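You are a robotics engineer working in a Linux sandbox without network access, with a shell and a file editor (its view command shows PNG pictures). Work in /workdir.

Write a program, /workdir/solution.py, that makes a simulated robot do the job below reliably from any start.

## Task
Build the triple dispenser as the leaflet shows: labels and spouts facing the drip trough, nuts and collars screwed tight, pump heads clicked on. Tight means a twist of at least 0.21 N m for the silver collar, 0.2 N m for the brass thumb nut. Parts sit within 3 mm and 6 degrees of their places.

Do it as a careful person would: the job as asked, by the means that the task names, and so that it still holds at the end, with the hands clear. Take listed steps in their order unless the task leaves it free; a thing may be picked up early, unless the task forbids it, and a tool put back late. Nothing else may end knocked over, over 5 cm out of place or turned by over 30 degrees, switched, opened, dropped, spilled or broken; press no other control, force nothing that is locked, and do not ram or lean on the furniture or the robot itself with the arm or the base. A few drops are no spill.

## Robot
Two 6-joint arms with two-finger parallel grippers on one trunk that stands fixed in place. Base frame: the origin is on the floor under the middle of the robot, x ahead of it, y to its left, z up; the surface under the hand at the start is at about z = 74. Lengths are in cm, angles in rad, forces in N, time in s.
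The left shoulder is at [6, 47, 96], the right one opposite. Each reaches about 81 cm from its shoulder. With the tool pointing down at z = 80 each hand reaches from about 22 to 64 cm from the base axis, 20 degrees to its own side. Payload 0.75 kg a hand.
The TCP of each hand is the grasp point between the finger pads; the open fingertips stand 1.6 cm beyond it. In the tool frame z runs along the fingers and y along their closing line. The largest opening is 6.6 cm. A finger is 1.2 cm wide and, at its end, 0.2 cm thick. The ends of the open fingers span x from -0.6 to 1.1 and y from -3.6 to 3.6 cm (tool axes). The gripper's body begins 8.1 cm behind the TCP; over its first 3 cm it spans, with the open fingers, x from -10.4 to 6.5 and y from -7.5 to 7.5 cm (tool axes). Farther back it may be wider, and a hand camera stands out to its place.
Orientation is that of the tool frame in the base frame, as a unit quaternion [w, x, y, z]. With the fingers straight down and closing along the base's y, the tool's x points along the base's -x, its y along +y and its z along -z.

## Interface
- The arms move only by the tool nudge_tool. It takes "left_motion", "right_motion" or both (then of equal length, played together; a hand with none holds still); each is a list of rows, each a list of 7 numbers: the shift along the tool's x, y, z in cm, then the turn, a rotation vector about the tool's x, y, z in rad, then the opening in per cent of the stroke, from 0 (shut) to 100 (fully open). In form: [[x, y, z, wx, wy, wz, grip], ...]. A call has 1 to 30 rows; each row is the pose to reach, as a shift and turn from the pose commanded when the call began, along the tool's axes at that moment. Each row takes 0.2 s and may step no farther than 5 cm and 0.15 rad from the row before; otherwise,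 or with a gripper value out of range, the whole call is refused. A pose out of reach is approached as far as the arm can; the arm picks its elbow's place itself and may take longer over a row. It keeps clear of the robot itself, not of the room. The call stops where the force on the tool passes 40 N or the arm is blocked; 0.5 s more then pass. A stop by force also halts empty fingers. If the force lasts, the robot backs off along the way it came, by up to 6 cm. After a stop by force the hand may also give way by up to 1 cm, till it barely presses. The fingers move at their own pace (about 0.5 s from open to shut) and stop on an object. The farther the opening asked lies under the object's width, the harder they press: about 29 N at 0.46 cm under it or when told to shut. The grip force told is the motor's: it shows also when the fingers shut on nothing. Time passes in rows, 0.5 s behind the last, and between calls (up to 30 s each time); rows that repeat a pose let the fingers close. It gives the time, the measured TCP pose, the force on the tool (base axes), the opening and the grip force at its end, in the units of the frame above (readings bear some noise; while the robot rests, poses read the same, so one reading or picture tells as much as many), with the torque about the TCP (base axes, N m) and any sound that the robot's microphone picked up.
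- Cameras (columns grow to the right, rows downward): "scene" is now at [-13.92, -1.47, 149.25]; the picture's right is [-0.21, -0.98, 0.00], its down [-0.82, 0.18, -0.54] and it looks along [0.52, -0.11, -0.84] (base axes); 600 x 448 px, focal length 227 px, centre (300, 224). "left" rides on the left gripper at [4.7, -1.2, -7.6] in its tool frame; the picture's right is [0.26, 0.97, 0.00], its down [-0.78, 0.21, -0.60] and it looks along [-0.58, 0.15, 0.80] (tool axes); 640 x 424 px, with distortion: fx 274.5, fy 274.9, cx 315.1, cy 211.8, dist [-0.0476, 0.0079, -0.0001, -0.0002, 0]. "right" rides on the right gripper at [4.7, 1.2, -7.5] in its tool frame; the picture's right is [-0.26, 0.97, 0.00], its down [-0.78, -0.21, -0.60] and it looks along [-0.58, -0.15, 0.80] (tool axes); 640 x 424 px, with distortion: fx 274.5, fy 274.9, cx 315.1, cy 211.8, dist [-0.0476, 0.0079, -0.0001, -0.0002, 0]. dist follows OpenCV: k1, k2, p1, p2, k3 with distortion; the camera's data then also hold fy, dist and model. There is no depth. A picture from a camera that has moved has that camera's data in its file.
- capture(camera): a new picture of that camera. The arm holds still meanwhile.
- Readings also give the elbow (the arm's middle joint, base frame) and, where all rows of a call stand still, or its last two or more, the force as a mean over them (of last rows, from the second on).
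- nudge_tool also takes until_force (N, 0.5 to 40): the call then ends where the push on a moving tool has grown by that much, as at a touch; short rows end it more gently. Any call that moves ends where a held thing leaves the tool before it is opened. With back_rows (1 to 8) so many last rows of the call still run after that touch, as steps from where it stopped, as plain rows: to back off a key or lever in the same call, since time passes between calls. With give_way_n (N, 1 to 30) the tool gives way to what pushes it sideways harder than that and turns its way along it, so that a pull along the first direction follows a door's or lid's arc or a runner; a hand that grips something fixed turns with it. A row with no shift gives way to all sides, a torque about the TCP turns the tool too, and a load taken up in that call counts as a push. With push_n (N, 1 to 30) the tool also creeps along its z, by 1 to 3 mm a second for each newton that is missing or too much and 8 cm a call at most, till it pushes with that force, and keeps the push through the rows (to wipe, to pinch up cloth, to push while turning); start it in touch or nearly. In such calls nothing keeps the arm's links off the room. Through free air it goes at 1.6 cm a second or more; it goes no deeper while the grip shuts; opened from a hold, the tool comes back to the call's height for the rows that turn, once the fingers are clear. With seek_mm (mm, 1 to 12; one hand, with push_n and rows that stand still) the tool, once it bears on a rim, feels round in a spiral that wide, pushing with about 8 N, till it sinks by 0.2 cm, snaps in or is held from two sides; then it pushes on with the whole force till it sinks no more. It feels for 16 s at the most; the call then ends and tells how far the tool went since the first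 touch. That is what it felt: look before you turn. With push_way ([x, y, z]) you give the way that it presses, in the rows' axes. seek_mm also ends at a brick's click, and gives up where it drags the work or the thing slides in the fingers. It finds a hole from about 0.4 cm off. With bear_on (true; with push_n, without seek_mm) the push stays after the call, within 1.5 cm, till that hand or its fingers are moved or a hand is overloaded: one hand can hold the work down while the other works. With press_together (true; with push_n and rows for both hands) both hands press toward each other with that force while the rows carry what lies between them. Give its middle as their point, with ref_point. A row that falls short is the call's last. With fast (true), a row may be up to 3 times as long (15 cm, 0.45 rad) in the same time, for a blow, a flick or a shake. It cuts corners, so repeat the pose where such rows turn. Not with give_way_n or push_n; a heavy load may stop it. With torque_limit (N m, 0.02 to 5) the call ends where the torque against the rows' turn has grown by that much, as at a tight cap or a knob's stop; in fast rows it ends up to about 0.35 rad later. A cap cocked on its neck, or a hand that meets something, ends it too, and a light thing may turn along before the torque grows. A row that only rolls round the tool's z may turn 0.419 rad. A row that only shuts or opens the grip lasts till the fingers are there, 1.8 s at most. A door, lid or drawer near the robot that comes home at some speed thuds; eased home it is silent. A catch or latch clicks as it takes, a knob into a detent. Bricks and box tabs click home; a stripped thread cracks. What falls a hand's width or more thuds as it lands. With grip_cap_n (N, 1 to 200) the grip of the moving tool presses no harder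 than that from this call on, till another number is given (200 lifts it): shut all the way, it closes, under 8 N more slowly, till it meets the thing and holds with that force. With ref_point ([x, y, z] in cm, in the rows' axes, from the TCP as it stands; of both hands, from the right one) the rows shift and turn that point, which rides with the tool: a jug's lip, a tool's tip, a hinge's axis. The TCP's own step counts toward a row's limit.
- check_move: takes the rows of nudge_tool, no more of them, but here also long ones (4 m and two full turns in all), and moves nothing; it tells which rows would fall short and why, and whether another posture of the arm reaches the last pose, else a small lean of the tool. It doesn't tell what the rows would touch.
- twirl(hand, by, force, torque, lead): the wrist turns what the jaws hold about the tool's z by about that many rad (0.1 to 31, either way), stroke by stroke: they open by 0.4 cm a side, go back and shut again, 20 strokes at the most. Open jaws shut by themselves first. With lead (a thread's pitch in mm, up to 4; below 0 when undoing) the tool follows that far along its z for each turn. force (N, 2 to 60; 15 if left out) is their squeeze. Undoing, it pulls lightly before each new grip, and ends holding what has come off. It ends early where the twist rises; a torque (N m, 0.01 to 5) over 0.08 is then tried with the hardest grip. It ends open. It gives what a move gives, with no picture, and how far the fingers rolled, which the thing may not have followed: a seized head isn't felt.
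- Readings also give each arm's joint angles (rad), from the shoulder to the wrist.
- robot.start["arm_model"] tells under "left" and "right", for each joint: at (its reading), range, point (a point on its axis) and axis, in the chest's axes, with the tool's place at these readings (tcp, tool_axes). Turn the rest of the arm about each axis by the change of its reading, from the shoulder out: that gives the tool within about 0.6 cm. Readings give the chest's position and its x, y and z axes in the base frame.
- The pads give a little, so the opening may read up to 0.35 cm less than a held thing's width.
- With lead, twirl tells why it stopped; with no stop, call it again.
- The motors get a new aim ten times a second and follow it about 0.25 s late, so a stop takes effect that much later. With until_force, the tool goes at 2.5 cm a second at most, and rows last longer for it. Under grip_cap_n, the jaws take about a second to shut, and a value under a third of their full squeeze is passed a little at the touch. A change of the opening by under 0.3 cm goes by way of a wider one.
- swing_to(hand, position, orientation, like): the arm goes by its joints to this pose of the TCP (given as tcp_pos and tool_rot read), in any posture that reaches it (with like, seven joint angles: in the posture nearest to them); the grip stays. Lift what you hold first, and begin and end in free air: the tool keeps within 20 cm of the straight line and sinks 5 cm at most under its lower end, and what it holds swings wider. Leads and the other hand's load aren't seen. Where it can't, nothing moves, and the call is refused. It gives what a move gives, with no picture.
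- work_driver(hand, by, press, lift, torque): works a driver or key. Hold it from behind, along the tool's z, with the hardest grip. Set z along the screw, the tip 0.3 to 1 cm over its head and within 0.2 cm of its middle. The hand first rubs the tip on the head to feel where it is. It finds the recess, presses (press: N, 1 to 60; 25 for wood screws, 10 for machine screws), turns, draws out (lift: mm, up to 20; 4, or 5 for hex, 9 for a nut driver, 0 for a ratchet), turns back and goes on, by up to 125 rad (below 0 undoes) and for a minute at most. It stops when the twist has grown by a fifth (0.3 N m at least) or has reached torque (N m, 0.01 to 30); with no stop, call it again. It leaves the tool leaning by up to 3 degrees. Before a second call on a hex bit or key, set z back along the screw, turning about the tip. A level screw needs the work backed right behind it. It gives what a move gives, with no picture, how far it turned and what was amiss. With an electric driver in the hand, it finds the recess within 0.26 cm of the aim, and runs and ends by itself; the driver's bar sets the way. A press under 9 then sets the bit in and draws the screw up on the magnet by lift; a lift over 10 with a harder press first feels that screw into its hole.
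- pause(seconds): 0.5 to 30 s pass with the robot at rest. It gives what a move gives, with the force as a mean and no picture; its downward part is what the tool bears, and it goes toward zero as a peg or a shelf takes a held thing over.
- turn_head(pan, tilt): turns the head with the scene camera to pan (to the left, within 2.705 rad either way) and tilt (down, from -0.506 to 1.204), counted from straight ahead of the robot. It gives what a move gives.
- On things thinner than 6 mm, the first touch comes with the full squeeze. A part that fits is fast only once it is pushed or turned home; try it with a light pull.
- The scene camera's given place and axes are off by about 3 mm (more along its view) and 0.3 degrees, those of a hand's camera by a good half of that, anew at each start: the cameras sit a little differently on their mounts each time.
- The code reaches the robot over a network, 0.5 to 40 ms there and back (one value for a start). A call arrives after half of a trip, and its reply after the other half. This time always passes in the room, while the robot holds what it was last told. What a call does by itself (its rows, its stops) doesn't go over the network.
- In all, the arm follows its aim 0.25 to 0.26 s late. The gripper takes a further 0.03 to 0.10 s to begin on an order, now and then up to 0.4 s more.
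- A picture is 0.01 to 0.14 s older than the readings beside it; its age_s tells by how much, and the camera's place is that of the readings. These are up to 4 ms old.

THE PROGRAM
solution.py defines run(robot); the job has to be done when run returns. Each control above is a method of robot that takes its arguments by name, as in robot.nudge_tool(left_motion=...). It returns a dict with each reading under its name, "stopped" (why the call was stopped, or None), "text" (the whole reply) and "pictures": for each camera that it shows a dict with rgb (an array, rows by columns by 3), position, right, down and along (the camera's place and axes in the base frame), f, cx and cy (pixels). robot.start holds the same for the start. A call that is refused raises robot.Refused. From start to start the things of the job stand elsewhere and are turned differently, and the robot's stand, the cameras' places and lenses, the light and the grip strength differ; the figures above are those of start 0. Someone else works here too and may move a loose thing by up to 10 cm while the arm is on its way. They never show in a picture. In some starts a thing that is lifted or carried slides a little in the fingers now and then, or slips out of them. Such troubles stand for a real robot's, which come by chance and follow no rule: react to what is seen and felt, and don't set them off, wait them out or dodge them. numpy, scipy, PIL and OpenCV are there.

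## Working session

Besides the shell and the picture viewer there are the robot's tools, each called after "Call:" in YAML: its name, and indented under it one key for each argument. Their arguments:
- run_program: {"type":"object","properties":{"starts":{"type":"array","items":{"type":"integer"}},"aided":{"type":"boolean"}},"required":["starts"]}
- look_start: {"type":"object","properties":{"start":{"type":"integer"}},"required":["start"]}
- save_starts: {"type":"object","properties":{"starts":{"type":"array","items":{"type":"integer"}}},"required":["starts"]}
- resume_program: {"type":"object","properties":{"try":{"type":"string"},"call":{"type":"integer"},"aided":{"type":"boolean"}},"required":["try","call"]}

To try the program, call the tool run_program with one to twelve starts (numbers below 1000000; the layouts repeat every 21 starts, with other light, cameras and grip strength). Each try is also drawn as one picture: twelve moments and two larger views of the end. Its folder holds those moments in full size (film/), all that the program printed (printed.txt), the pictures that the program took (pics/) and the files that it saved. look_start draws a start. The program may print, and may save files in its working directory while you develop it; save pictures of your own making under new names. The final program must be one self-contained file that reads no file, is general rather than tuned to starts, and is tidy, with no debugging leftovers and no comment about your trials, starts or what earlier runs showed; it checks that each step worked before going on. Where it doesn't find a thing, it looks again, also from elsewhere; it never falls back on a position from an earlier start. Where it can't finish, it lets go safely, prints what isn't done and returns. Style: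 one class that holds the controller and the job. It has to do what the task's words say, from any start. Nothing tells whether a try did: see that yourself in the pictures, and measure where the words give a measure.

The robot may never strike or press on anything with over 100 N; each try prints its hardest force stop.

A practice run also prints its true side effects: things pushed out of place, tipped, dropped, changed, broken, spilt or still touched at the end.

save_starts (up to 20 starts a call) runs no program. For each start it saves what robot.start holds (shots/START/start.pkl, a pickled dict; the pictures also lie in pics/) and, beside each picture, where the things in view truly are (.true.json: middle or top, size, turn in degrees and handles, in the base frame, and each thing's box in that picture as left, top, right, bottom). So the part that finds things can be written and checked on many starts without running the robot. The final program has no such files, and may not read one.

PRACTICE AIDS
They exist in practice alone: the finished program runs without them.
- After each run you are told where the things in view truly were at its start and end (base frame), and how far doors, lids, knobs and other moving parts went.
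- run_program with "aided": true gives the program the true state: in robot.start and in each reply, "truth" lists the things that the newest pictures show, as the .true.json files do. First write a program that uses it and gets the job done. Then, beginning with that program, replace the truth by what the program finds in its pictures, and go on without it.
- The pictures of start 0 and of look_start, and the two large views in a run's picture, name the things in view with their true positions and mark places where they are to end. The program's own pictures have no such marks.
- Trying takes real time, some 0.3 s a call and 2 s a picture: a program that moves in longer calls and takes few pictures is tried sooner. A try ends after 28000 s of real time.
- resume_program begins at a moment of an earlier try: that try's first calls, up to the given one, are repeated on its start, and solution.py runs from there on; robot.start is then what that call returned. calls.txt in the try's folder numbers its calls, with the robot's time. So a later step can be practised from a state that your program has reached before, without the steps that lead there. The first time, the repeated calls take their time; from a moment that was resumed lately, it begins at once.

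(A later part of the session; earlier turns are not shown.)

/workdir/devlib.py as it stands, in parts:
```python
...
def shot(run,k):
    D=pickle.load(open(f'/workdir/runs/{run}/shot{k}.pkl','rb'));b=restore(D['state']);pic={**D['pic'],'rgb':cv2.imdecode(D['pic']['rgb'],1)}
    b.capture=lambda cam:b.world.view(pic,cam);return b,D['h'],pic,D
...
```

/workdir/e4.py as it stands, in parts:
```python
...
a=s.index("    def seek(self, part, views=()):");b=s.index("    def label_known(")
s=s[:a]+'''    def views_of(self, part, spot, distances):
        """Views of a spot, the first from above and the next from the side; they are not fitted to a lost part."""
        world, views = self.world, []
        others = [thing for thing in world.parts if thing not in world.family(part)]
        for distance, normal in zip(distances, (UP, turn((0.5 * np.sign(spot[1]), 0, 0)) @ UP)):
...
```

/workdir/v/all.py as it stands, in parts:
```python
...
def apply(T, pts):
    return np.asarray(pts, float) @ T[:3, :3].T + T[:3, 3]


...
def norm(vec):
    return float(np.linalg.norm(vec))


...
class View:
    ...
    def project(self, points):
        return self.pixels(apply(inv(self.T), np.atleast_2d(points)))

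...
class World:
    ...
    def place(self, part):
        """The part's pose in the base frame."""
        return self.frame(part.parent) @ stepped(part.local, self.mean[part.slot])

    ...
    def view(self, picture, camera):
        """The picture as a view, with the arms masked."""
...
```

```bash
cd /workdir; cat src/i_ctrl.py; cat src/f_world.py
```

```text
# ------------------------------------------------------------------ the controller and the job

class Trouble(Exception):
    """A step did not work."""


def pitched(x, y, z, pitch=0.0, yaw=0.0):
    """A tool pose with the fingers down, pitched forward and then turned."""
    return pose((x, y, z), turn((0, 0, yaw)) @ turn((0, -pitch, 0)) @ DOWN)


def parked(hand):
    return pitched(27, 51 * side_of(hand), 106, 0.0, -0.26 * side_of(hand))


SWEEP = ((27, 18, -0.1), (50, 21, 0.0), (52, 43, 0.0), (39, 45, -0.1), (27, 43, -0.1))
SMALLEST = np.array([0.0015, 0.003, 0.003, 0.0012, 0.0012, 0.002])
AIMS = ((0, 0, 0), (0, 0, 0), (0, 0, 1), (0, 0, -1), (1, 0, 0), (-1, 0, 0), (0, 1, 0), (0, -1, 0))
TOUCH, ROLL, TIGHT = 4.5, 2.75, (0.27, 0.22)


class Builder:
    """Moves the arms, keeps track of the parts and builds the dispenser."""

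    def __init__(self, robot):
        self.robot, self.world = robot, World()
        self.aim, self.grip, self.view = {}, {hand: 100.0 for hand in HANDS}, None
        self.learned = {hand: np.zeros((2, 6)) for hand in HANDS}
        self.ways = {hand: np.zeros(6) for hand in HANDS}
        self.adrift, self.lost, self.snapped = set(HANDS), [], False
        self.rack = self.stand_at = self.watching = None
        self.take(robot.start)

    # -------------------------------------------------------------- talking to the robot

    def take(self, reply):
        for hand in HANDS:
            self.world.note(hand, Reading(hand, reply))
        return self.listen(reply)

    def listen(self, reply):
        """Keeps track of whether the last click was that of a part snapping on, not off."""
        sounds = re.findall("snap|pop", "".join(re.findall("^heard.*", reply.get("text", ""), re.MULTILINE)))
        self.snapped = sounds[-1] == "snap" if sounds else self.snapped
        return reply

    def joints(self, hand):
        return self.world.readings[hand].joints

    def command(self, hand, q, way):
        """The command that brings to q joints that move this way (+1, -1) or rest (0)."""
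        steady, friction = lag_of(q)
        forth, back = self.learned[hand]
        return np.clip(q + steady + (forth + back) / 2 + way * np.maximum(friction + (forth - back) / 2, 0), *STOPS)

    def anchor(self, hand):
        """Makes the commanded pose exactly known again, in free air."""
        self.ways[hand] = np.zeros(6)
        q = self.command(hand, self.joints(hand), 0)
        T = tool_at(hand, q)
        like = np.insert(q * (-1, 1, 1, -1, 1, -1) if hand == "left" else q, 2, 0.0)
        try:
            self.take(self.robot.swing_to(hand=hand, position=T[:3, 3].tolist(), like=like.tolist(),
                                          orientation=np.roll(Rotation.from_matrix(T[:3, :3]).as_quat(), 1).tolist()))
            self.aim[hand] = T
            self.adrift.discard(hand)
        except self.robot.Refused:
            self.aim.setdefault(hand, self.world.readings[hand].pose)

    def send(self, hand, steps, **options):
        """Plays steps from the commanded pose; notices a lost load and a stop that was not asked for."""
        rows = [[*map(float, step), self.grip[hand]] for step in steps]
        aims = [self.aim[hand] @ pose(step[:3], turn(step[3:])) for step in [np.zeros(6)] + list(steps)]
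        reply = self.take(self.robot.nudge_tool(**{hand + "_motion": rows}, **options))
        stopped, part, q = reply["stopped"] or "", self.world.load(hand), self.joints(hand)
        self.aim[hand] = aims[-1]
        if stopped:
            self.adrift.add(hand)
            self.ways[hand] = np.zeros(6)
            self.aim[hand] = nearest_on(aims, tool_at(hand, q)) if "row's line" in stopped else tool_at(hand, q + lag_of(q)[0])
        if part is not None and ("left the tool" in stopped or self.world.readings[hand].width < part.grip.width - 0.55):
            self.lose(part)
            raise Trouble(f"the {part.name} slipped from the fingers")
        if stopped and not options:
            raise Trouble(f"the {hand} arm was {stopped}")
        return reply

    def play(self, hand, aims, **options):
        """Commands the poses one after the other, with more rows where a step is too long."""
        poses, last = [], self.aim[hand]
        for T in aims:
            step = gap(last, T)
            count = int(max(norm(step[:3]) / 4.8, norm(step[3:]) / 0.14)) + 1
            poses += [stepped(last, step * (k + 1) / count) for k in range(count)]
            last = T
        for first in range(0, len(poses), 30):
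            back = inv(self.aim[hand])
            reply = self.send(hand, [gap(np.eye(4), back @ T) for T in poses[first:first + 30]], **options)
            if reply["stopped"]:
                break
        return reply

    def roll(self, hand, to, pace=0.41, **options):
        """Turns the last joint alone toward an angle, by pace a row."""
        angle = np.clip(to - self.joints(hand)[5], -29.9 * pace, 29.9 * pace)
        angles = np.linspace(0, angle, int(abs(angle) / pace) + 2)[1:]
        return self.send(hand, np.outer(angles, np.eye(6)[5]), **options)["stopped"] or ""

    def relax(self, hand):
        """Takes the push off the tool where it stands."""
        self.ways[hand] = np.zeros(6)
        self.drive(hand, [self.joints(hand)], False, until_force=38)

    def set_grip(self, hand, width, force=200):
        self.grip[hand] = float(np.clip(100 * width / OPEN, 0, 100))
        self.play(hand, [self.aim[hand]] * 3, grip_cap_n=force)
        return self.world.readings[hand].width

    def capture(self, camera):
        return self.world.view(self.listen(self.robot.capture(camera=camera))["pictures"][camera], camera)

    def lose(self, part):
        """Notes that a part has to be sought; a lost load is first thought to stand under the hand."""
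        part = part.parent if part.parent in self.world.named("stand") else part
        T, seat = self.world.place(part), part.seat
        if part.parent in HANDS and seat is not None and norm(gap(T, self.seat_of(seat))[:2]) < 0.6:
            self.world.put(part, self.goal_for(part, self.seat_of(seat), seat.thread) @ part.local, seat.parent)
        elif part.parent in HANDS:
            self.world.put(part, standing(*T[:2, 3], yaw_of(T)))
        if part not in self.lost:
            self.lost.append(part)

    # -------------------------------------------------------------- moving

    def drive(self, hand, targets, learn=True, **options):
        """Takes the joints through the targets, leading each by its sag and friction."""
        q, aims, ways = self.joints(hand), [], np.sign(self.ways[hand]) / 2
        for target in targets:
            moves = np.abs(target - q) > SMALLEST
            ways = np.where(moves, np.sign(target - q), ways)
            q = np.where(moves, target, q)
            aims.append(tool_at(hand, self.command(hand, q, ways)))
        self.ways[hand] = ways
        reply = self.play(hand, aims, **options)
        if learn and not reply["stopped"] and self.world.readings[hand].force[2] < TOUCH:
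            short = q - self.joints(hand)
            if np.abs(short).max() > 0.025:
                self.adrift.add(hand)
            else:
                short = np.clip(short, -0.01, 0.01) * (0.4, 0.5, 0.5, 0.25, 0.25, 0.25)
                self.learned[hand] = np.clip(self.learned[hand] + short * [ways == 1, ways == -1], -0.015, 0.015)
        return reply

    def follow(self, hand, tools, speed, learn=True, **options):
        """Moves the tool through true poses, easing in and out; speed in cm a row."""
        reads = [self.world.readings[hand].pose] + [self.world.as_read(hand, T) for T in tools]
        steps = [gap(a, b) for a, b in zip(reads, reads[1:])]
        marks = np.r_[0, np.cumsum([max(norm(s[:3]), 30 * norm(s[3:]), 1e-6) for s in steps])]
        ramp_rows = 3 if speed > 1 else 1
        count = int(np.ceil(marks[-1] / speed)) + ramp_rows - 1
        pace = np.minimum(np.minimum(np.arange(1, count + 1), np.arange(count, 0, -1) * 0.7) / ramp_rows, 1)
        targets = []
        for at in np.cumsum(pace) / pace.sum() * marks[-1]:
            k = min(np.searchsorted(marks, at - 1e-9) - 1, len(steps) - 1)
            T = stepped(reads[k], steps[k] * (at - marks[k]) / (marks[k + 1] - marks[k]))
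            targets.append(joints_for(hand, within_reach(hand, T)))
        return self.drive(hand, targets, learn, **options)

    def route(self, hand, goal):
        """The lowest way to a true pose that keeps clear of everything, and how much room it lacks."""
        part = self.world.load(hand)
        load = None if part is None else apply(part.local, part.shape.skin)
        width = max(self.world.readings[hand].width, self.grip[hand] * OPEN / 100)
        room, best = Room(self.world, hand), (np.inf, None)
        arm = Room(self.world, hand, self.world.parts + [BODY], self.world.arm(other(hand)))
        for tools in routes(hand, within_reach(hand, self.world.tool(hand)), goal):
            free = np.minimum(*room.clearance(tools, width, load))
            steps = np.arange(len(tools))
            wanted = np.minimum(np.minimum(free[0] - 0.2 + 0.5 * steps, free[-1] - 0.2 + 0.5 * steps[::-1]), 2.3)
            apart = np.minimum(*arm.clearance(tools, width, load, False))
            lack = max((wanted - free).max(), 4 * (min(apart[0] - 0.2, 2.8) - apart.min()))
            best = min(best, (lack, tools), key=lambda option: option[0])
            if lack <= 0:
                break
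        return best

    def travel(self, hand, goal):
        """Takes the tool to a true pose; the other arm is parked if it is in the way."""
        if hand in self.adrift:
            self.anchor(hand)
        if hand == self.watching:
            self.watching = None
        lack, tools = self.route(hand, goal)
        if lack > 0 and side_of(hand) * self.world.tool(other(hand))[1, 3] > -44:
            self.park(other(hand))
            lack, tools = self.route(hand, goal)
        if lack > 1.5:
            raise Trouble(f"the {hand} arm has no free way")
        self.follow(hand, tools[1:], 3.6)
        if hand in self.adrift:
            self.anchor(hand)
            self.follow(hand, [goal], 1.0)
        if self.world.load(hand) is not None:
            self.jolt(self.world.load(hand))

    def park(self, hand):
        self.watching = None
        lack, tools = self.route(hand, parked(hand))
        if lack > 3:
            raise Trouble(f"the {hand} arm has no free way back")
        self.follow(hand, tools[1:], 3.6)

    def rise(self, hand, height=HOVER, speed=0.8):
        """Lifts the tool straight up."""
        now = self.world.tool(hand)
        self.follow(hand, [shifted(now, UP * up) for up in np.linspace(0, height, 5)[1:]], speed)

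    def guard(self, hand):
        """A change of the force that the joints' friction does not reach in the arm's posture."""
        return float(np.interp(self.joints(hand)[2] - CRANK, (0.6, 1.6), (25, 14)))

    def sink(self, hand, tools, speed, press=0.0, learn=True):
        """Moves through true poses; tells whether the tool came to bear on something, and then eases off."""
        stopped = self.follow(hand, tools, speed, learn, until_force=min(self.guard(hand) + press, 38))["stopped"]
        touched = bool(stopped) or self.world.readings[hand].force[2] > TOUCH
        if touched:
            self.relax(hand)
        return touched

    def trim(self, hand, goal, point, within=0.07):
        """Brings a point of the tool over its place at the goal pose, and turns the tool right, by the wrist."""
        for _ in range(4):
            now, q = self.world.tool(hand), self.joints(hand)
            miss = np.r_[(apply(goal, point) - apply(now, point))[:2], gap(now, goal)[5]]
            if norm(miss[:2]) < within and abs(miss[2]) < max(0.007, within / 12):
                break
            change = np.linalg.solve(jacobian(hand, q, apply(tool_at(hand, q), point))[[0, 1, 5], 3:], miss)
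            change = np.r_[0, 0, 0, np.clip(change, -0.05, 0.05)]
            run_up = -0.008 * np.sign(change) * (np.abs(change) > SMALLEST) * (np.abs(change) < 0.007)
            self.drive(hand, [q + run_up] * 2 * bool(run_up.any()) + [q + change])

    def settle(self, hand, goal, point, within=0.07):
        """Brings the tool to a goal close by, exactly over it and about at its height."""
        for _ in range(3):
            miss = gap(self.world.tool(hand), goal)
            if abs(miss[2]) < 0.2 and norm(miss[3:5]) < 0.025 and norm(miss[:2]) < 0.4:
                break
            if hand in self.adrift:
                self.anchor(hand)
            if self.sink(hand, [goal], 0.4):
                goal = shifted(goal, 0.12 * UP)
                self.rise(hand, 0.3, 0.4)
                self.trim(hand, goal, point, within)
        self.trim(hand, goal, point, within)


# ------------------------------------------------------------------ the gripper's shape

def finger_hulls(width):
    """Blade and knuckle of both fingers as hulls of points, in the tool's frame."""
    blade = [(x, y, 1.58 - d) for d in (0, 4.5) for x in (-0.17 - 0.357 * d, 0.8 + 0.205 * d)
             for y in (0.098 * d, 0.24 + 0.424 * d)]
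    side = [(1.8 + 0.97 * np.cos(a), -4.52 + 0.97 * np.sin(a)) for a in np.arange(12) * np.pi / 6]
    knuckle = [(x, y, z) for x, z in side + [(-1.78, -2.9), (-2.5, -5.5), (1.42, -7.2)] for y in (0.58, 2.75)]
    return [(np.array(hull) + (0, width / 2, 0)) * (1, sign, 1) for hull in (blade, knuckle) for sign in (1, -1)]


def finger_edges(width):
    shape = Shape()
    for sign in (1, -1):
        y = width / 2
        shape.line((-0.237, sign * (y + 0.02), 1.375), (-1.237, sign * (y + 0.294), -1.425), pitch=0.2)
        shape.line((0.843, sign * (y + 0.324), 1.375), (1.253, sign * (y + 1.172), -0.625), pitch=0.15)
        shape.line((0, sign * y, 1.575), (0.65, sign * y, 1.575), pitch=0.08)
    return shape


GRIPPER = Shape().filler(-3, 3, -8.5, 8.5, -11.5, -6.5).filler(-11.8, 7.2, -3.2, 3.2, -15, -7).round(0, 0, 4.5, -24, -11)
FINGERS = Shape().filler(-2.5, 2.8, -6.1, 6.1, -7, -2).filler(-1.5, 1.5, -4.8, 4.8, -2, TIP)
SWEPT = Shape().round(0, 0, 11, -24, -7).round(0, 0, 5.5, -7, TIP)
LINK = Shape().round(0, 0, 5.5, -5, 35)


class Reading:
    """What one arm's motors tell."""

    def __init__(self, hand, reply):
        w, x, y, z = reply[hand + "_tool_rot"]
        self.pose = pose(reply[hand + "_tcp_pos"], Rotation.from_quat([x, y, z, w]).as_matrix())
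        coarse, fine = joints_of(hand, reply[hand + "_joint angles"]), joints_for(hand, self.pose)
        self.joints = fine if fine is not None and np.abs(fine - coarse).max() < 0.1 else coarse
        self.width = reply[hand + "_grip_width"]
        self.force = np.array(reply[hand + "_ft_force"], float)


# ------------------------------------------------------------------ where things are

HANDS = ("left", "right")
JOINT_ERROR = np.array([0.03, 0.025, 0.03, 0.05, 0.04, 0.045])
OTHER_ERROR = np.r_[[0.2] * 3, [0.005] * 3, [0.005] * 9, [0.00012] * 9]
< truncated lines 303-357 >
....minimum(*(norm(half) - np.abs((spots - middle) @ half) / norm(half) for half in halves))

    def named(self, name):
        return [part for part in self.parts if part.name == name]

    def family(self, part):
        """The part and all that rides on it."""
        return [part] + [kin for child in self.parts if child.parent is part for kin in self.family(child)]

    def put(self, part, T, parent=None, spread=STANDING):
        """Forgets where a part was; it is now at the base pose T, riding on parent."""
        part.parent, part.local = parent, inv(self.frame(parent)) @ T
        self.mean[part.slot] = 0
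        self.cov[part.slot, :] = self.cov[:, part.slot] = 0
        self.loosen(part, spread)

    def loosen(self, part, spread, about=None):
        """Allows for a move of the part along and about the axes of a pose (else the base's axes at the part)."""
        here, rot = self.place(part)[:3, 3], self.frame(part.parent)[:3, :3]
        about = pose(here) if about is None else about
        mix = carry(rot.T, 0 * here, 0 * here) @ carry(about[:3, :3], about[:3, 3], here) * spread
        self.cov[part.slot, part.slot] += mix @ mix.T

    def note(self, hand, reading):
        """Takes an arm's new reading; the part of its error that is bound to the posture fades."""
        if hand in self.readings:
            moved = gap(self.readings[hand].pose, reading.pose)
            kept = np.exp(-norm(moved[:3]) / 30 - norm(moved[3:]) / 1.5)
            drift = slice(self.error[hand].stop - 6, self.error[hand].stop)
            self.mean[drift] *= kept
            self.cov[drift, :] *= kept
            self.cov[:, drift] *= kept
            self.cov[drift, drift] += np.diag((1 - kept ** 2) * DRIFT ** 2)
        self.readings[hand] = reading

    @staticmethod
    def error_basis(hand, T):
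        """The tool's step for each error of the arm other than its joints' offsets."""
        away = T[:3, 3] - (42, 0.45 * SHOULDER[hand][1], 85)
        return np.hstack([np.eye(6), np.kron(np.eye(6), away), np.eye(6)])

    def misread(self, hand, T, joints):
        """The step from a pose as read, at these joints, to the true one."""
        error = self.mean[self.error[hand]]
        key = hand, T.tobytes(), error.tobytes()
        if key not in self.steps:
            if len(self.steps) > 200:
                self.steps.clear()
            self.steps[key] = gap(tool_at(hand, joints), tool_at(hand, joints + error[:6])) + self.error_basis(hand, T) @ error[6:]
        return self.steps[key]

    def tool(self, hand):
        """The tool's true pose."""
        now = self.readings[hand]
        return stepped(now.pose, self.misread(hand, now.pose, now.joints))

    def load(self, hand):
        return next((part for part in self.parts if part.parent == hand), None)

    def arm(self, hand):
        """Shapes and poses of an arm's fingers, gripper, forearm, upper arm and load."""
        q, tool, part = self.readings[hand].joints, self.tool(hand), self.load(hand)
        upper = pose(SHOULDER[hand], turn((0, 0, q[0])) @ turn((0, q[1] + CRANK, 0)))
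        fore = upper @ pose(UPPER * UP, turn((0, q[2] - CRANK, 0)))
        return [(FINGERS, tool), (GRIPPER, tool), (LINK, fore), (LINK, upper)] + ([(part.shape, self.place(part))] if part else [])

    def as_read(self, hand, T):
        """What the arm will read when the tool truly is at T."""
        error = self.mean[self.error[hand]]
        joints = joints_for(hand, within_reach(hand, stepped(T, -self.error_basis(hand, T) @ error[6:])))
        return tool_at(hand, joints - error[:6])

    def frame(self, parent):
        if parent is None:
            return np.eye(4)
        return self.tool(parent) if parent in HANDS else self.place(parent)

    def place(self, part):
        """The part's pose in the base frame."""
        return self.frame(part.parent) @ stepped(part.local, self.mean[part.slot])

    def sway(self, body, pivot):
        """The step of a part or tool about a pivot for each change of the filter's state."""
        out = np.zeros((6, len(self.mean)))
        while isinstance(body, Part):
            out[:, body.slot] = carry(self.frame(body.parent)[:3, :3], self.place(body)[:3, 3], pivot)
            body = body.parent
        if body is not None:
            now = self.readings[body]
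            slopes = np.hstack([jacobian(body, now.joints), self.error_basis(body, now.pose)])
            out[:, self.error[body]] = carry(np.eye(3), now.pose[:3, 3], pivot) @ slopes
        return out

    def aim(self, view):
        """Gives the view its true pose; returns the camera's step for each change of the state."""
        slot = self.mount[view.camera]
        if view.camera == "scene":
            view.T, rot, out = stepped(view.given, self.mean[slot]), np.eye(3), self.sway(None, None)
        else:
            if self.readings[view.camera] is not view.reading:
                self.note(view.camera, view.reading)
            tool = self.tool(view.camera)
            view.T, rot = tool @ stepped(inv(view.reading.pose) @ view.given, self.mean[slot]), tool[:3, :3]
            out = self.sway(view.camera, view.T[:3, 3])
        out[:, slot] = carry(rot, np.zeros(3), np.zeros(3))
        return out

    def view(self, picture, camera):
        """The picture as a view, with the arms masked."""
        view = View(picture, camera, self.readings.get(camera))
        self.aim(view)
        for hand in HANDS:
            now = self.readings[hand]
            if hand == camera:
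                for hull in finger_hulls(now.width):
                    view.cover(view.free, apply(self.tool(hand), hull), 0, 3)
            else:
                for hull in finger_hulls(now.width):
                    view.cover(view.free, apply(self.tool(hand), hull * (1.1, 1.05, 1) + (0, 0, 0.2)), 0, 1)
                for shape, T in self.arm(hand)[1:4]:
                    for corners in shape.corners:
                        view.cover(view.free, apply(T, corners), 0)
        return view

    def blockers(self, view, part=None, T=None, shape=None):
        """The other parts that may hide some of a part, or of a shape at T."""
        def cone(shape, T):
            corners = apply(T, shape.corners.reshape(-1, 3)) - view.T[:3, 3]
            rays = corners / np.linalg.norm(corners, axis=1, keepdims=True)
            middle = rays.mean(0) / norm(rays.mean(0))
            return middle, np.arccos(np.clip((rays @ middle).min(), -1, 1))

        way, width = cone(shape or part.shape, self.place(part) if T is None else T)
        others = [(other.shape, self.place(other)) for other in self.parts if other is not part]
        cones = [cone(*other) for other in others]
        return [other for other, (axis, half) in zip(others, cones) if way @ axis > np.cos(min(width + half, 3))]

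    def learn_mount(self, picture, hand):
        """Finds how the camera sits on the gripper from the edges of the open fingers."""
        view = View(picture, hand, self.readings[hand])
        given, step = inv(view.reading.pose) @ view.given, np.zeros(6)
        prior = np.diag(np.r_[[0.15] * 3, [0.003] * 3] ** -2)
        for reach in (14, 10, 7, 4, 3, 2):
            view.T = stepped(given, step)
            points, pixels, normals, weights = outline(view, finger_edges(view.reading.width), np.eye(4))
            offsets, clear = view.nearest_edges(pixels, normals, reach)
            sides = np.array([view.sample(view.level, pixels + (offsets + k)[:, None] * normals) for k in (-3, 3)])
            weights = 0.3 * clear * (sides.max(0) > 1.4 * sides.min(0)) / (1 + (offsets / (0.5 * reach)) ** 2) ** 2
            slope = -pull(view, points, normals, view.T[:3, 3])
            known = slope.T @ (slope * weights[:, None]) + prior
            step = step + np.linalg.solve(known, slope.T @ (weights * offsets) - prior @ step)
        slot = self.mount[hand]
        self.mean[slot], self.cov[slot, slot] = step, np.linalg.inv(known)

    def register(self, view, parts, span=0.05):
        """Hints for parts that all seem shifted because the camera is turned by up to span."""
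        self.aim(view)
        eye, step = view.T[:3, 3], np.zeros(6)
        for cell, count in ((0.007, int(span / 0.007)), (0.0035, 3)):
            edges = {part: outline(view, part.shape, stepped(self.place(part), step, eye)) for part in parts}
            parts = [part for part in parts if edges[part][3].sum() > 5]
            if not parts:
                return []
            turns = [(np.r_[0, 0, 0, axis * cell * gain], count // fewer)
                     for axis, gain, fewer in zip(view.T[:3, :3].T, (1, 1, 2), (1, 1, 3))]
            score, more = match(view, [np.concatenate(e) for e in zip(*(edges[part] for part in parts))], turns, eye)
            step = step + more
        return [(part, stepped(self.place(part), step, eye)) for part in parts] if score > 0.3 else []

    def probe(self, view, part):
        """Score and pose at which a part is best seen, of the poses that the doubt about it allows."""
        T, eye = self.place(part), view.T[:3, 3]
        pivot = apply(T, part.grip.spot)
        sway = self.sway(part, pivot) - carry(np.eye(3), eye, pivot) @ self.aim(view)
        doubt = np.linalg.cholesky(sway @ self.cov @ sway.T)
        points, _, normals, weights = edges = outline(view, part.shape, T, self.blockers(view, part))
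        if weights.sum() < 4:
            return 0.0, T
        slope = pull(view, points, normals, pivot) @ doubt * np.sqrt(weights / weights.sum())[:, None]
        _, pixels, ways = np.linalg.svd(slope, full_matrices=False)
        counts = np.minimum(np.round(3.3 * pixels), (11, 7, 4, 2, 1, 0)[:len(pixels)]).astype(int)
        score, step = match(view, edges, [(doubt @ way * 3 / max(count, 1), count) for way, count in zip(ways, counts)], pivot)
        return score, stepped(T, step, pivot)

    def observe(self, view, parts, hints=()):
        """Fits the edges of the parts to the view; hints are (part, pose at which it seems to be).

        Gives for each part in view the share of its edges that were found and their weight.
        """
        camera = self.aim(view)
        start = self.mean.copy()
        if hints:
            terms = []
            for part, seems in hints:
                T = self.place(part)
                points, _, normals, weights = outline(view, part.shape, seems)
                slope = pull(view, points, normals, view.T[:3, 3])
                offsets = slope @ carry(np.eye(3), T[:3, 3], view.T[:3, 3]) @ gap(T, seems)
                terms.append((self.sway(part, view.T[:3, 3]) - camera, slope, offsets, weights * 20 / (weights.sum() + 20)))
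            self.weigh(terms, start)
        edges, found, terms = {}, {}, []
        for turn_no, limit in enumerate((6, 4, 3, 2, 1.6)):
            camera, eye, terms = self.aim(view), view.T[:3, 3], []
            for part in parts:
                T = self.place(part)
                if turn_no in (0, 2):
                    points, _, normals, weights = outline(view, part.shape, T)
                    if weights.sum() >= 3:
                        points, _, normals, weights = outline(view, part.shape, T, self.blockers(view, part))
                    some = slice(None, None, 1 + len(points) // 250)
                    edges[part] = apply(inv(T), points[some]), normals[some], weights[some] * some.step
                local, normals, weights = edges[part]
                if weights.sum() < 3:
                    continue
                points = apply(T, local)
                slope, sway = pull(view, points, normals, eye), self.sway(part, eye) - camera
                scale = view.focal[0] / norm(points.mean(0) - eye)
                doubt = np.sqrt(np.median(((slope @ (sway @ self.cov @ sway.T)) * slope).sum(1)))
                reach = float(np.clip(2.5 * doubt, 1.6, limit * max(1, scale / 16)))
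                offsets, clear = view.nearest_edges(view.project(points), normals, reach)
                good = weights * clear / (1 + (offsets / (0.55 * reach)) ** 2) ** 2
                found[part] = good.sum() / weights.sum(), weights.sum()
                if found[part][0] > (0.1 if turn_no < 3 else 0.25):
                    noise = 0.35 ** 2 + (0.015 * scale) ** 2
                    terms.append((sway, slope, offsets, good / noise * 25 / (good.sum() + 25)))
            gain = self.weigh(terms, start)
        if terms:
            self.cov = self.cov - gain
            self.cov = (self.cov + self.cov.T) / 2
        for part in self.parts:
            part.local = stepped(part.local, self.mean[part.slot])
            self.mean[part.slot] = 0
        self.aim(view)
        return found

    def read_labels(self, view):
        """Gathers for each side of each bottle how much it looks like the label, against the plain band under it."""
        self.aim(view)
        across, up = (axis.ravel() for axis in np.meshgrid(np.linspace(-1.3, 1.3, 5), (1.0, 1.7, 3.6, 4.4, 5.2, 6.0, 6.8)))
        for part in self.parts:
            if part.name not in BOTTLES:
                continue
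            for side, T in enumerate(spins(self.place(part), 4)):
                points = apply(T, np.c_[across, np.full(across.size, -2.62), up])
                way = view.T[:3, 3] - points.mean(0)
                facing = -T[:3, 1] @ way / norm(way)
                shown = view.shows(view.project(points)) & (apply(inv(view.T), points)[:, 2] > 2)
                if facing < 0.2 or not shown.any():
                    continue
                for shape, at in self.blockers(view, part):
                    shown &= ~shape.hides(apply(inv(at), view.T[:3, 3]), apply(inv(at), points), -0.2)
                blue = view.sample(view.tint, view.project(points)) @ (0, -1, 1)
                patch, band = blue[shown & (up > 2)], blue[shown & (up < 2)]
                if len(patch) > 7 and len(band) > 2:
                    lighter = np.median(patch) - np.median(band)
                    label = -0.15 - lighter if part.kind.paint == "white" else lighter - 0.42
                    part.faces[side] += np.clip(label / 0.25, -1, 1) * min(facing * shown.mean() * view.focal[0] / norm(way) / 2, 1)

    def weigh(self, terms, start):
        """One step of the filter from the state start; gives what it would take off the covariance."""
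        if not terms:
            self.mean = start.copy()
            return None
        sway = np.vstack([term[0] for term in terms])
        known = block_diag(*(slope.T @ (slope * weights[:, None]) for _, slope, _, weights in terms))
        push = np.concatenate([slope.T @ (weights * offsets) for _, slope, offsets, weights in terms])
        spread = self.cov @ sway.T
        gain = np.linalg.solve((np.eye(len(known)) + known @ sway @ spread).T, spread.T).T
        self.mean = start + gain @ (push + known @ sway @ (self.mean - start))
        return gain @ known @ spread.T
```

```bash
cd /workdir; ls runs | tr '\n' ' '; echo; for f in runs/*/log.txt; do if grep -q slipped $f; then echo $f; awk '/ grasp /{n++} /slipped/{print "  lift", n, $0}' $f; fi; done 2>/dev/null | head -40; cat src/d_view.py
```

```text
003_start0 004_start0 005_start0 006_start0 007_start0 007_start3 008_start1 008_start10 008_start12 008_start14 008_start15 008_start18 008_start3 008_start5 009_start10 009_start14 009_start15 009_start3 010_start0 010_start1 010_start10 010_start12 010_start14 010_start15 010_start3 010_start6 011_start11 011_start4 011_start9 012_start11 013_start0 013_start16 013_start17 014_start13 014_start18 014_start2 014_start7 015_start10 015_start12 015_start18 015_start2 015_start6 016_start0 017_start10 017_start16 017_start18 017_start19 017_start2 018_start21 018_start22 018_start23 018_start24 018_start25 018_start26 018_start27 018_start28 018_start29 018_start30 018_start31 019_start32 019_start33 
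runs/015_start12/log.txt
  lift 1    90 c48 TROUBLE the grid slipped from the fingers
runs/017_start19/log.txt
  lift 4   155 c109 TROUBLE the nut slipped from the fingers
runs/018_start21/log.txt
  lift 13   596 c388 TROUBLE the sleeve slipped from the fingers
runs/018_start23/log.txt
  lift 16   989 c556 TROUBLE the nut slipped from the fingers
runs/018_start30/log.txt
  lift 5   213 c110 TROUBLE the trough slipped from the fingers


# ------------------------------------------------------------------ pictures

FAINT, BINS, GAIN = 0.012, 12, 100


def ramp(value, low, high):
    return np.clip((value - low) / (high - low), 0, 1)


def painted(paint, tint):
    """How well tints (log red/green, log green/blue, log green, each less the table's) fit a paint."""
    red, yellow, light = tint[..., 0], tint[..., 1], tint[..., 2]
    hue = red / np.maximum(yellow, 0.05)
    grey = ramp(yellow, -0.015, -0.045) * ramp(np.abs(red), 0.18, 0.12)
    return {
        "black": lambda: ramp(light, -0.55, -0.9) * ramp(np.abs(red), 0.2, 0.12) * ramp(yellow, 0.25, 0.15),
        "steel": lambda: grey * ramp(light, -1.15, -0.85),
        "white": lambda: grey * ramp(light, -0.9, -0.5),
        "brass": lambda: ramp(yellow, 0.15, 0.35) * ramp(hue, 0.5, 0.38) * ramp(red, 0.0, 0.04),
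        "wood": lambda: ramp(yellow, 0.1, 0.25) * ramp(hue, 0.25, 0.36) * ramp(hue, 0.8, 0.62),
        "brown": lambda: ramp(red, 0.12, 0.25) * ramp(hue, 0.5, 0.65),
        "green": lambda: ramp(red, -0.1, -0.2) * ramp(yellow, -0.03, 0.03),
        "table": lambda: ramp(np.abs(yellow), 0.05, 0.025) * ramp(np.abs(red), 0.05, 0.025) * ramp(light, -0.9, -0.6),
    }[paint]()


class View:
    """A picture with its lens, its pose, its colour gradients and the readings it was taken at."""

    def __init__(self, picture, camera="scene", reading=None):
        self.camera, self.reading = camera, reading
        self.rgb = picture["rgb"]
        self.size = self.rgb.shape[1::-1]
        self.focal = np.array([picture["f"], picture.get("fy", picture["f"])])
        self.centre = np.array([picture["cx"], picture["cy"]])
        self.dist = np.array(picture.get("dist", np.zeros(5)), float)
        u, _, vt = np.linalg.svd(np.c_[picture["right"], picture["down"], picture["along"]])
        self.T = self.given = pose(picture["position"], u @ vt)
        smooth = self.smooth()
        self.gx, self.gy = (np.rint(cv2.Sobel(smooth, cv2.CV_32F, *way, scale=GAIN / 8)).astype(np.int16) for way in ((1, 0), (0, 1)))
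        self.level = (GAIN * (cv2.GaussianBlur(mean_of(smooth), (0, 0), 1.5) + 25)).astype(np.int16)
        self.free = np.zeros(self.rgb.shape[:2], np.uint8)
        self.free[3:-3, 3:-3] = 1

    def smooth(self):
        return cv2.GaussianBlur(self.rgb.astype(np.float32), (0, 0), 0.7)

    @cached_property
    def tint(self):
        """Each pixel's colour against that of the table."""
        log = np.log(self.smooth() + 4)
        tint = np.dstack([log[..., 0] - log[..., 1], log[..., 1] - log[..., 2], log[..., 1]])
        coarse = np.argwhere(self.free[::8, ::8])[:, ::-1] * 8
        spot = self.on_level(coarse, TABLE)
        on_table = (spot[:, 0] > 24) & (spot[:, 0] < 70) & (np.abs(spot[:, 1]) < 56) & (self.rays(coarse)[:, 2] < 0)
        samples = self.sample(tint, coarse[on_table] if on_table.sum() > 30 else coarse)
        cream = samples[(np.abs(samples[:, 0] - 0.04) < 0.1) & (samples[:, 1] > 0.03) & (samples[:, 1] < 0.26)]
        cream = cream if len(cream) > 10 else samples
        return tint - np.median(cream[cream[:, 2] >= np.median(cream[:, 2]) - 0.1], 0)

    @cached_property
    def ridges(self):
        """Edge contrast from 0 to 255 at each pixel, for each direction of the edge's normal."""
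        gx, gy, level = (image.astype(np.float32) for image in (self.gx, self.gy, self.level))
        xx, xy, yy = (mean_of(a * b) / level ** 2 for a, b in ((gx, gx), (gx, gy), (gy, gy)))
        across = [cv2.sqrt(np.abs(xx * float(np.cos(a) ** 2) + xy * float(np.sin(2 * a)) + yy * float(np.sin(a) ** 2)))
                  for a in np.arange(BINS) * np.pi / BINS]
        strength = [np.maximum(across[k] - 1.2 * across[k - BINS // 2], 0) for k in range(BINS)]
        return np.array([(255 * s / (s + 2 * FAINT)).astype(np.uint8) * self.free for s in strength])

    def pixels(self, local):
        """Pixels of points given in the camera's frame."""
        flat = local[:, :2] / np.maximum(local[:, 2:], 0.3)
        r2 = np.minimum(flat[:, :1] ** 2 + flat[:, 1:] ** 2, 4.0)
        return self.centre + self.focal * flat * (1 + self.dist[0] * r2 + self.dist[1] * r2 * r2)

    def project(self, points):
        return self.pixels(apply(inv(self.T), np.atleast_2d(points)))

    def rays(self, pixels):
        """Directions through pixels, in the base frame."""
        bent = (np.atleast_2d(pixels) - self.centre) / self.focal
        flat = bent
        for _ in range(5):
            r2 = (flat ** 2).sum(1, keepdims=True)
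            flat = bent / (1 + self.dist[0] * r2 + self.dist[1] * r2 * r2)
        return np.c_[flat, np.ones(len(flat))] @ self.T[:3, :3].T

    def on_level(self, pixels, z):
        rays = self.rays(pixels)
        return self.T[:3, 3] + rays * ((z - self.T[2, 3]) / rays[:, 2:])

    def shows(self, pixels):
        col, row = np.round(pixels).astype(int).T
        inside = (col >= 0) & (col < self.size[0]) & (row >= 0) & (row < self.size[1])
        return inside & (self.free[np.clip(row, 0, self.size[1] - 1), np.clip(col, 0, self.size[0] - 1)] > 0)

    def cover(self, image, points, value, rim=0):
        """Paints the hull of the points into an image of the picture's size."""
        local = apply(inv(self.T), points)
        if (local[:, 2] > 0.3).sum() > 2:
            hull = cv2.convexHull(np.clip(self.pixels(local), -3000, 3000).round().astype(np.int32))
            cv2.fillConvexPoly(image, hull, value)
            if rim:
                cv2.polylines(image, [hull], True, value, 2 * rim)

    @staticmethod
    def sample(image, pixels):
        grid = np.ascontiguousarray(pixels, np.float32).reshape(len(pixels), -1, 2)
        out = cv2.remap(image, grid, None, cv2.INTER_LINEAR, borderMode=cv2.BORDER_CONSTANT)
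        return out.reshape(pixels.shape[:-1] + image.shape[2:]).astype(np.float32, copy=False)

    def nearest_edges(self, pixels, normals, reach):
        """For each pixel the offset of the likeliest edge along its normal, and how clear it is (0 to 1)."""
        offsets = np.arange(-np.ceil(reach) - 1, np.ceil(reach) + 1.1, 0.5 if reach < 4 else 1.0)
        line = pixels[:, None] + offsets[:, None] * normals[:, None]
        side = np.c_[-normals[:, 1], normals[:, 0]][:, None] * 1.2
        gx, gy = (sum(self.sample(image, line + k * side) for k in (-1, 0, 1)) / 3 for image in (self.gx, self.gy))
        nx, ny = normals.T.astype(np.float32)[:, :, None, None]
        across, along = np.sqrt(mean_of((gx * nx + gy * ny) ** 2)), np.sqrt(mean_of((gy * nx - gx * ny) ** 2))
        left, mid, right = across[:, :-2], across[:, 1:-1], across[:, 2:]
        peak = (mid >= left) & (mid > right) & (self.sample(self.free, line[:, 1:-1]) > 0)
        strength = np.maximum(mid - 1.2 * along[:, 1:-1], 0) / (self.sample(self.level, line[:, 1:-1]) + GAIN)
        clear = strength ** 2 / (strength ** 2 + FAINT ** 2)
        merit = peak * clear * strength ** 0.25 * np.exp(-0.5 * (offsets[1:-1] / (0.6 * reach)) ** 2)
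        best = merit.argmax(1)
        rows = np.arange(len(pixels))
        a, b, c = left[rows, best], mid[rows, best], right[rows, best]
        fine = 0.5 * (a - c) / np.minimum(a - 2 * b + c, -1e-6) * (offsets[1] - offsets[0])
        return offsets[1:-1][best] + np.clip(fine, -1, 1), (peak * clear)[rows, best]


def mean_of(colours):
    return (colours[..., 0] + colours[..., 1] + colours[..., 2]) / 3


def outline(view, shape, T, blockers=()):
    """The edge points of a shape at pose T that the view shows: points, pixels, normals, weights."""
    eye = view.T[:3, 3]
    local_eye = apply(inv(T), eye)
    local, tangents, weights = shape.edges(local_eye)
    points = apply(T, local)
    seen = apply(inv(view.T), points)
    pixels = view.pixels(seen)
    ahead = view.pixels(seen + 0.02 * tangents @ (view.T[:3, :3].T @ T[:3, :3]).T) - pixels
    length = np.hypot(*ahead.T)
    keep = np.flatnonzero((seen[:, 2] > 1) & view.shows(pixels) & (length > 1e-4))
    if len(shape.solids) and len(keep):
        keep = keep[~shape.hides(local_eye, local[keep])]
    for other, at in blockers:
        if len(keep):
            back = inv(at)
            keep = keep[~other.hides(apply(back, eye), apply(back, points[keep]), -0.05)]
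    normals = np.c_[-ahead[keep, 1], ahead[keep, 0]] / length[keep, None]
    slant = np.minimum(1, length[keep] * seen[keep, 2] / (0.02 * view.focal[0]) * 1.5)
    return points[keep], pixels[keep], normals, weights[keep] * slant


def pull(view, points, normals, pivot):
    """How far edge points move along their normals for a step of their body about a pivot."""
    seen = apply(inv(view.T), points)
    scale = normals * view.focal / seen[:, 2:]
    force = np.c_[scale, -(scale * seen[:, :2]).sum(1) / seen[:, 2]] @ view.T[:3, :3].T
    return np.c_[force, np.cross(points - pivot, force)]


def match(view, edges, steps, pivot):
    """Tries every sum of one multiple of each (step, count) on an outline.

    Gives the edge contrast at the best of them, and that step about the pivot.
    """
    points, pixels, normals, weights = edges
    if weights.sum() < 4:
        return 0.0, np.zeros(6)
    some = np.searchsorted(np.cumsum(weights), (np.arange(96) + 0.5) / 96 * weights.sum())
    points, pixels, normals = points[some], pixels[some], normals[some]
    tries = np.stack(np.meshgrid(*(np.arange(-n, n + 1) for _, n in steps)), -1).reshape(-1, len(steps))
    moves = np.array([view.project(points + s[:3] + np.cross(s[3:], points - pivot)) - pixels for s, _ in steps], np.float32)
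    col, row = (np.clip(tries.astype(np.float32) @ moves[..., k] + (pixels[:, k] + 0.5).astype(np.float32),
                        0, view.size[k] - 1).astype(np.int32) for k in (0, 1))
    bins = np.round(np.arctan2(normals[:, 1], normals[:, 0]) / np.pi * BINS).astype(np.int32) % BINS
    spots = row * view.size[0] + col
    contrast = view.ridges.ravel()[spots + bins * view.free.size].sum(1) / 255
    score = contrast / np.maximum(view.free.ravel()[spots].sum(1), 0.75 * len(some))
    best = (score * (1 - 0.04 * ((tries / [max(n, 1) for _, n in steps]) ** 2).sum(1))).argmax()
    return float(score[best]), tries[best] @ np.array([s for s, _ in steps])


def slide(view, kind, T, span, twist, edges):
    """Score and pose of a thing with these edges that may have moved by span and turned by twist on its level."""
    cell = max(1.3 * norm(T[:3, 3] - view.T[:3, 3]) / view.focal[0], span / 18)
    size = kind.length if kind.alike or T[2, 2] < 0.9 else 0
    turns = min(int(np.ceil(twist * size / cell)), 5)
    axes = np.eye(6)
    steps = [(axes[0] * cell, int(np.ceil(span / cell))), (axes[1] * cell, int(np.ceil(span / cell))),
             (axes[5] * twist / max(turns, 1), turns)]
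    score, step = match(view, edges, steps, T[:3, 3])
    return score, stepped(T, step)
```

```bash
cd /workdir; cat devlib.py ov.py lr.py; ls exp; sed -n 44,106p src/f_world.py
```

```text
import pickle,json,sys,glob
_src=''.join(open(f).read() for f in sorted(glob.glob('/workdir/src/[a-z]_*.py')))
exec(compile(_src,'/workdir/v/all.py','exec'))
open('/workdir/v/all.py','w').write(_src)
def f1(v,n=1): return '['+' '.join(f'{x:.{n}f}' for x in np.ravel(v))+']'
def restore(S):
    b=Builder.__new__(Builder);W=b.world=World();W.mean,W.cov,W.table=S['mean'].copy(),S['cov'].copy(),S['table']
    for name,slot,par,local,faces,fitted,grip in S['parts']:
        p=Part(KINDS[name],slot);p.local,p.faces,p.fitted=local.copy(),faces.copy(),fitted;p.grip=None if grip is None else p.kind.grips[grip];p.parent=par;W.parts.append(p)
    for p in W.parts:
        if isinstance(p.parent,int): p.parent=W.parts[p.parent]
    for h,d in S['rd'].items():
        r=Reading.__new__(Reading);r.__dict__.update(d);W.readings[h]=r
    b.aim,b.grip,b.learned=dict(S['aim']),dict(S['grip']),S['learned'];b.lost=[W.parts[i] for i in S.get('lost',[])];b.rack=W.parts[0] if W.parts else None
    b.adrift=set();b.ways={h:np.zeros(6) for h in HANDS};b.watching=None;b.snapped=False;b.view=None
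    return b
def shot(run,k):
    D=pickle.load(open(f'/workdir/runs/{run}/shot{k}.pkl','rb'));b=restore(D['state']);pic={**D['pic'],'rgb':cv2.imdecode(D['pic']['rgb'],1)}
    b.capture=lambda cam:b.world.view(pic,cam);return b,D['h'],pic,D
def overlay(W,v,scale=1):
    im=cv2.resize(np.ascontiguousarray(v.rgb[...,::-1]),None,fx=scale,fy=scale,interpolation=cv2.INTER_CUBIC)
    for p in W.parts:
        px=outline(v,p.shape,W.place(p))[1]
        if len(px): px=outline(v,p.shape,W.place(p),W.blockers(v,p))[1]
        for x,y in ((px+.5)*scale-.5).round().astype(int): im[y:y+1+(scale>2),x:x+1+(scale>2)]=(0,255,0) if p.parent in HANDS else (0,0,255)
    return im
def set_joints(W,h,q):
    r=Reading.__new__(Reading);r.__dict__.update(vars(W.readings[h]));r.joints=q;r.pose=tool_at(h,q);W.note(h,r)
import sys,cv2,numpy as np
# ov.py run ids... [cols=3] [scale=1]
a=[x for x in sys.argv[1:] if '=' not in x];o=dict(x.split('=') for x in sys.argv[1:] if '=' in x);c=int(o.get('cols',3));sc=float(o.get('scale',1));ims=[];run=None
for x in a:
    if 'start' in x: run=x;continue
    im=cv2.imread(f'runs/{run}/o{int(x):03}.jpg')
    if 'crop' in o: x0,y0,x1,y1=map(int,o['crop'].split(','));im=im[y0:y1,x0:x1]
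    ims.append(cv2.resize(im,None,fx=sc,fy=sc,interpolation=cv2.INTER_AREA if sc<1 else cv2.INTER_CUBIC))
ims+=[0*ims[0]]*(-len(ims)%c)
cv2.imwrite('v/a.png',np.vstack([np.hstack(ims[i:i+c]) for i in range(0,len(ims),c)]))
import sys,re,numpy as np
# lr.py run t0 t1 [grep-out] : log with part error relative to the rack's
run,a,b=sys.argv[1],float(sys.argv[2]),float(sys.argv[3]);out=sys.argv[4] if len(sys.argv)>4 else 'zzz'
for l in open(f'/workdir/runs/{run}/log.txt'):
    m=re.match(r'\s*(\d+) c\d+\s+(.*)',l)
    if not m or not a<=int(m[1])<=b or re.search(out,l): continue
    s=m[2];k=re.search(r'(\[[^\]]*\])(-?\d*) rack (\[[^\]]*\])(-?\d*)',s)
    if k and not s.split()[2]=='rack':
        v=np.array(k[1][1:-1].split(),float)-np.array(k[3][1:-1].split(),float);s=s[:k.start()]+'e['+' '.join(f'{x:.2f}' for x in v)+']'+k[2]+s[k.end():]
    else: s=re.sub(r' rack (\[[^\]]*\]-?\d*|-)( |$)',' ',s[::-1].replace('','',0)[::-1],count=1) if s.count('rack')>1 else s
    s=re.sub(r'\b0\.','.',s);s=re.sub(' +',' ',s).replace('-.00','0').replace('.00','0').replace('-0 ','0 ').replace('-0]','0]')
    print(m[1],s[:140])
dev.py
fric.py
fric2.py
grip.py
p5.py
r1.py
r2.py
r3.py
r4.py
r5.py
survey.py
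HANDS = ("left", "right")
JOINT_ERROR = np.array([0.03, 0.025, 0.03, 0.05, 0.04, 0.045])
OTHER_ERROR = np.r_[[0.2] * 3, [0.005] * 3, [0.005] * 9, [0.00012] * 9]
DRIFT = np.r_[[0.07] * 3, [0.003] * 3]
STANDING = (0.5, 0.5, 0.01, 0.001, 0.001, 0.05)
SEATED = (0.08, 0.08, 0.03, 0.004, 0.004, 0.015)


class Part:
    """A thing, at a pose on its parent: the table (None), another part, or a hand's name."""

    def __init__(self, kind, slot):
        self.kind, self.name, self.shape, self.slot = kind, kind.name, kind.shape, slot
        self.parent, self.local = None, np.eye(4)
        self.faces = np.zeros(4)
        self.seat, self.fitted, self.grip, self.turned = None, False, None, 0.0


def carry(rot, origin, pivot):
    """Takes a step along the axes rot about origin to the base's axes and another pivot."""
    out = np.zeros((6, 6))
    out[:3, :3] = out[3:, 3:] = rot
    out[:3, 3:] = np.cross(rot.T, pivot - origin).T
    return out


class World:
    """A Kalman filter over the parts' poses, the cameras' mounts and the errors of the arms' readings."""

    def __init__(self):
        self.parts, self.readings, self.table, self.steps = [], {}, None, {}
        self.mean, self.cov = np.zeros(0), np.zeros((0, 0))
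        self.error = {hand: self.new_slot(np.r_[JOINT_ERROR, OTHER_ERROR, DRIFT]) for hand in HANDS}
        for hand, slot in self.error.items():
            shift = jacobian(hand, joints_for(hand, pose((42, 0.45 * SHOULDER[hand][1], 90), DOWN)))[:3]
            joints = slice(slot.start, slot.start + 6)
            self.cov[joints, joints] = np.linalg.inv(np.diag(JOINT_ERROR ** -2) + shift.T @ shift / 0.5 ** 2)
        self.mount = {hand: self.new_slot([0.15] * 3 + [0.003] * 3) for hand in HANDS}
        self.mount["scene"] = self.new_slot([0.3, 0.3, 0.5] + [0.005] * 3)

    def new_slot(self, spread):
        start = len(self.mean)
        self.mean = np.r_[self.mean, np.zeros(len(spread))]
        self.cov = np.pad(self.cov, (0, len(spread)))
        self.cov[start:, start:] = np.diag(np.square(spread))
        return slice(start, len(self.mean))

    def add(self, kind, T, parent=None, spread=STANDING):
        part = Part(kind, self.new_slot(np.zeros(6)))
        self.parts.append(part)
        self.put(part, T, parent, spread)
        return part

    def from_edge(self, spots):
        """How far spots (x, y) lie inside the table's edge."""
        middle = self.table.mean(0)
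        halves = (self.table[1:3] - self.table[:2]) / 2
        return np.minimum(*(norm(half) - np.abs((spots - middle) @ half) / norm(half) for half in halves))

    def named(self, name):
        return [part for part in self.parts if part.name == name]

    def family(self, part):
```

```bash
cd /workdir; python3 lr.py 018_start23 960 1120 | head -60; ls runs/018_start23 | grep -v -E '^(shot|state|o[0-9])' ; ls runs/018_start23/film | head -20
```

```text
960 in [.25 0 1.02]
964 #121 l nut - rack [-.35 .46 .05]0
968 lower -.25 .12 F [-4 4 2]
970 lower -.70 .07 F [-3 4 4]
974 down nut [47.7 -3.4 74.0]
974 grasp nut right 7 0 .3 [47.7 -3.4 74.0]
983 #122 r nut - rack [-.36 .46 .05]0
986 #123 r nut - rack [-.35 .46 .05]0
988 width 2.42 33.3
989 TROUBLE the nut slipped from the fingers
992 == seek nut
1008 found [44.2 .1 74.0] -
1008 == fit nut
1008 grasp nut right 14 0 .7 [44.2 .1 74.0]
1020 #126 r nut - rack [-.38 .45 .05]0
1023 #127 r nut - rack [-.38 .45 .05]0
1027 width 2.44 33.1
1029 in [.31 0 1.22]
1039 #128 l nut - rack [-.39 .44 .05]0 [.02 -.11 2.41][.3 -.5 -.0]
1039 #129 r nut - rack [-.42 .46 .06]0 [.07 -.13 2.01][.6 .0 -.0]
1045 #130 l nut - rack [-.37 .46 .05]0 [-.09 -.01 1.68][.2 .2 -.0]
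1045 #131 r nut - rack [-.40 .46 .06]0 [.02 -.01 1.56][.1 .1 -.0]
1048 lower .79 [.01 -.14 .81][-.1 -.1 .0] F [0 0 1]
1049 lower .43 [0 -.02 .45][.2 -.2 -.0] F [1 0 0]
1053 #132 r nut - rack [-.38 .46 .06]0
1053 == screw nut
1059 #133 l rack [-.38 .44 .06]0 h .77
1059 #134 r None None rack [-.39 .46 .06]0 h .77
1063 #135 r rack [-.36 .49 .06]0 h .77
1067 width 2.5 12.3
1071 ! tor=.18 /14 F [0 -1 0] M-.03
1071 rolled 5.49 sum 5.5 in [.11 .04 1.78] > [-.06 .02 1.68] w 2.5
1076 #136 r rack [-.60 .41 .05]1 h .47
1082 width 2.48 33.2
1085 ! tor=.18 /14 F [-1 0 1] M00
1085 rolled 5.50 sum 11.0 in [.15 .13 1.56] > [.06 .03 1.57] w 2.45
1090 #137 r rack [-.58 .49 .05]1 h .13
1095 width 2.46 33.4
1098 ! tor=.18 /14 F [0 0 0] M0.03
1098 rolled 5.49 sum 16.5 in [.09 .11 1.73] > [-.03 -.06 1.78] w 2.42
1103 #138 r rack [-.90 .41 .05]1 h -.11
1108 width 2.45 33.1
1112 ! tor=.18 /14 F [-1 0 0] M00
1112 rolled 5.50 sum 22.0 in [.09 .04 2.04] > [.03 -.12 2.05] w 2.45
1116 #139 r rack [-.92 .38 .05]1 h -.13
1119 width 2.45 32.6
calls.txt
film
film.png
log.txt
pics
plays.pkl
printed.txt
solution.py
world.pkl
00_0s.png
01_65s.png
02_162s.png
03_258s.png
04_491s.png
05_765s.png
06_1059s.png
07_1309s.png
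08_1787s.png
09_2199s.png
10_2846s.png
11_3012s.png
```

```bash
cd /workdir; rm -f v/a.png; cat > t60.py <<'E'
from devlib import *
ims=[]
for k in (122,123,126,127,128,129,131,132):
    b,h,pic,D=shot('018_start23',k);W=b.world;v=W.view(pic,h)
    nuts=[p for p in W.parts if p.name=='nut' and not p.fitted]
    p=min(nuts,key=lambda p:norm(W.place(p)[:3,3]-v.T[:3,3]))
    x,y=v.project(apply(W.place(p),(0,0,.6)))[0];r=int(2.4*v.focal[0]/norm(W.place(p)[:3,3]-v.T[:3,3]))
    im=cv2.getRectSubPix(np.ascontiguousarray(pic['rgb'][...,::-1]),(2*r,2*r),(float(x),float(y)))
    ims.append(cv2.resize(im,(320,320),interpolation=cv2.INTER_CUBIC))
cv2.imwrite('v/a.png',np.vstack([np.hstack(ims[:4]),np.hstack(ims[4:])]))
E
OMP_NUM_THREADS=1 python3 t60.py
```

```text
(no output)
```

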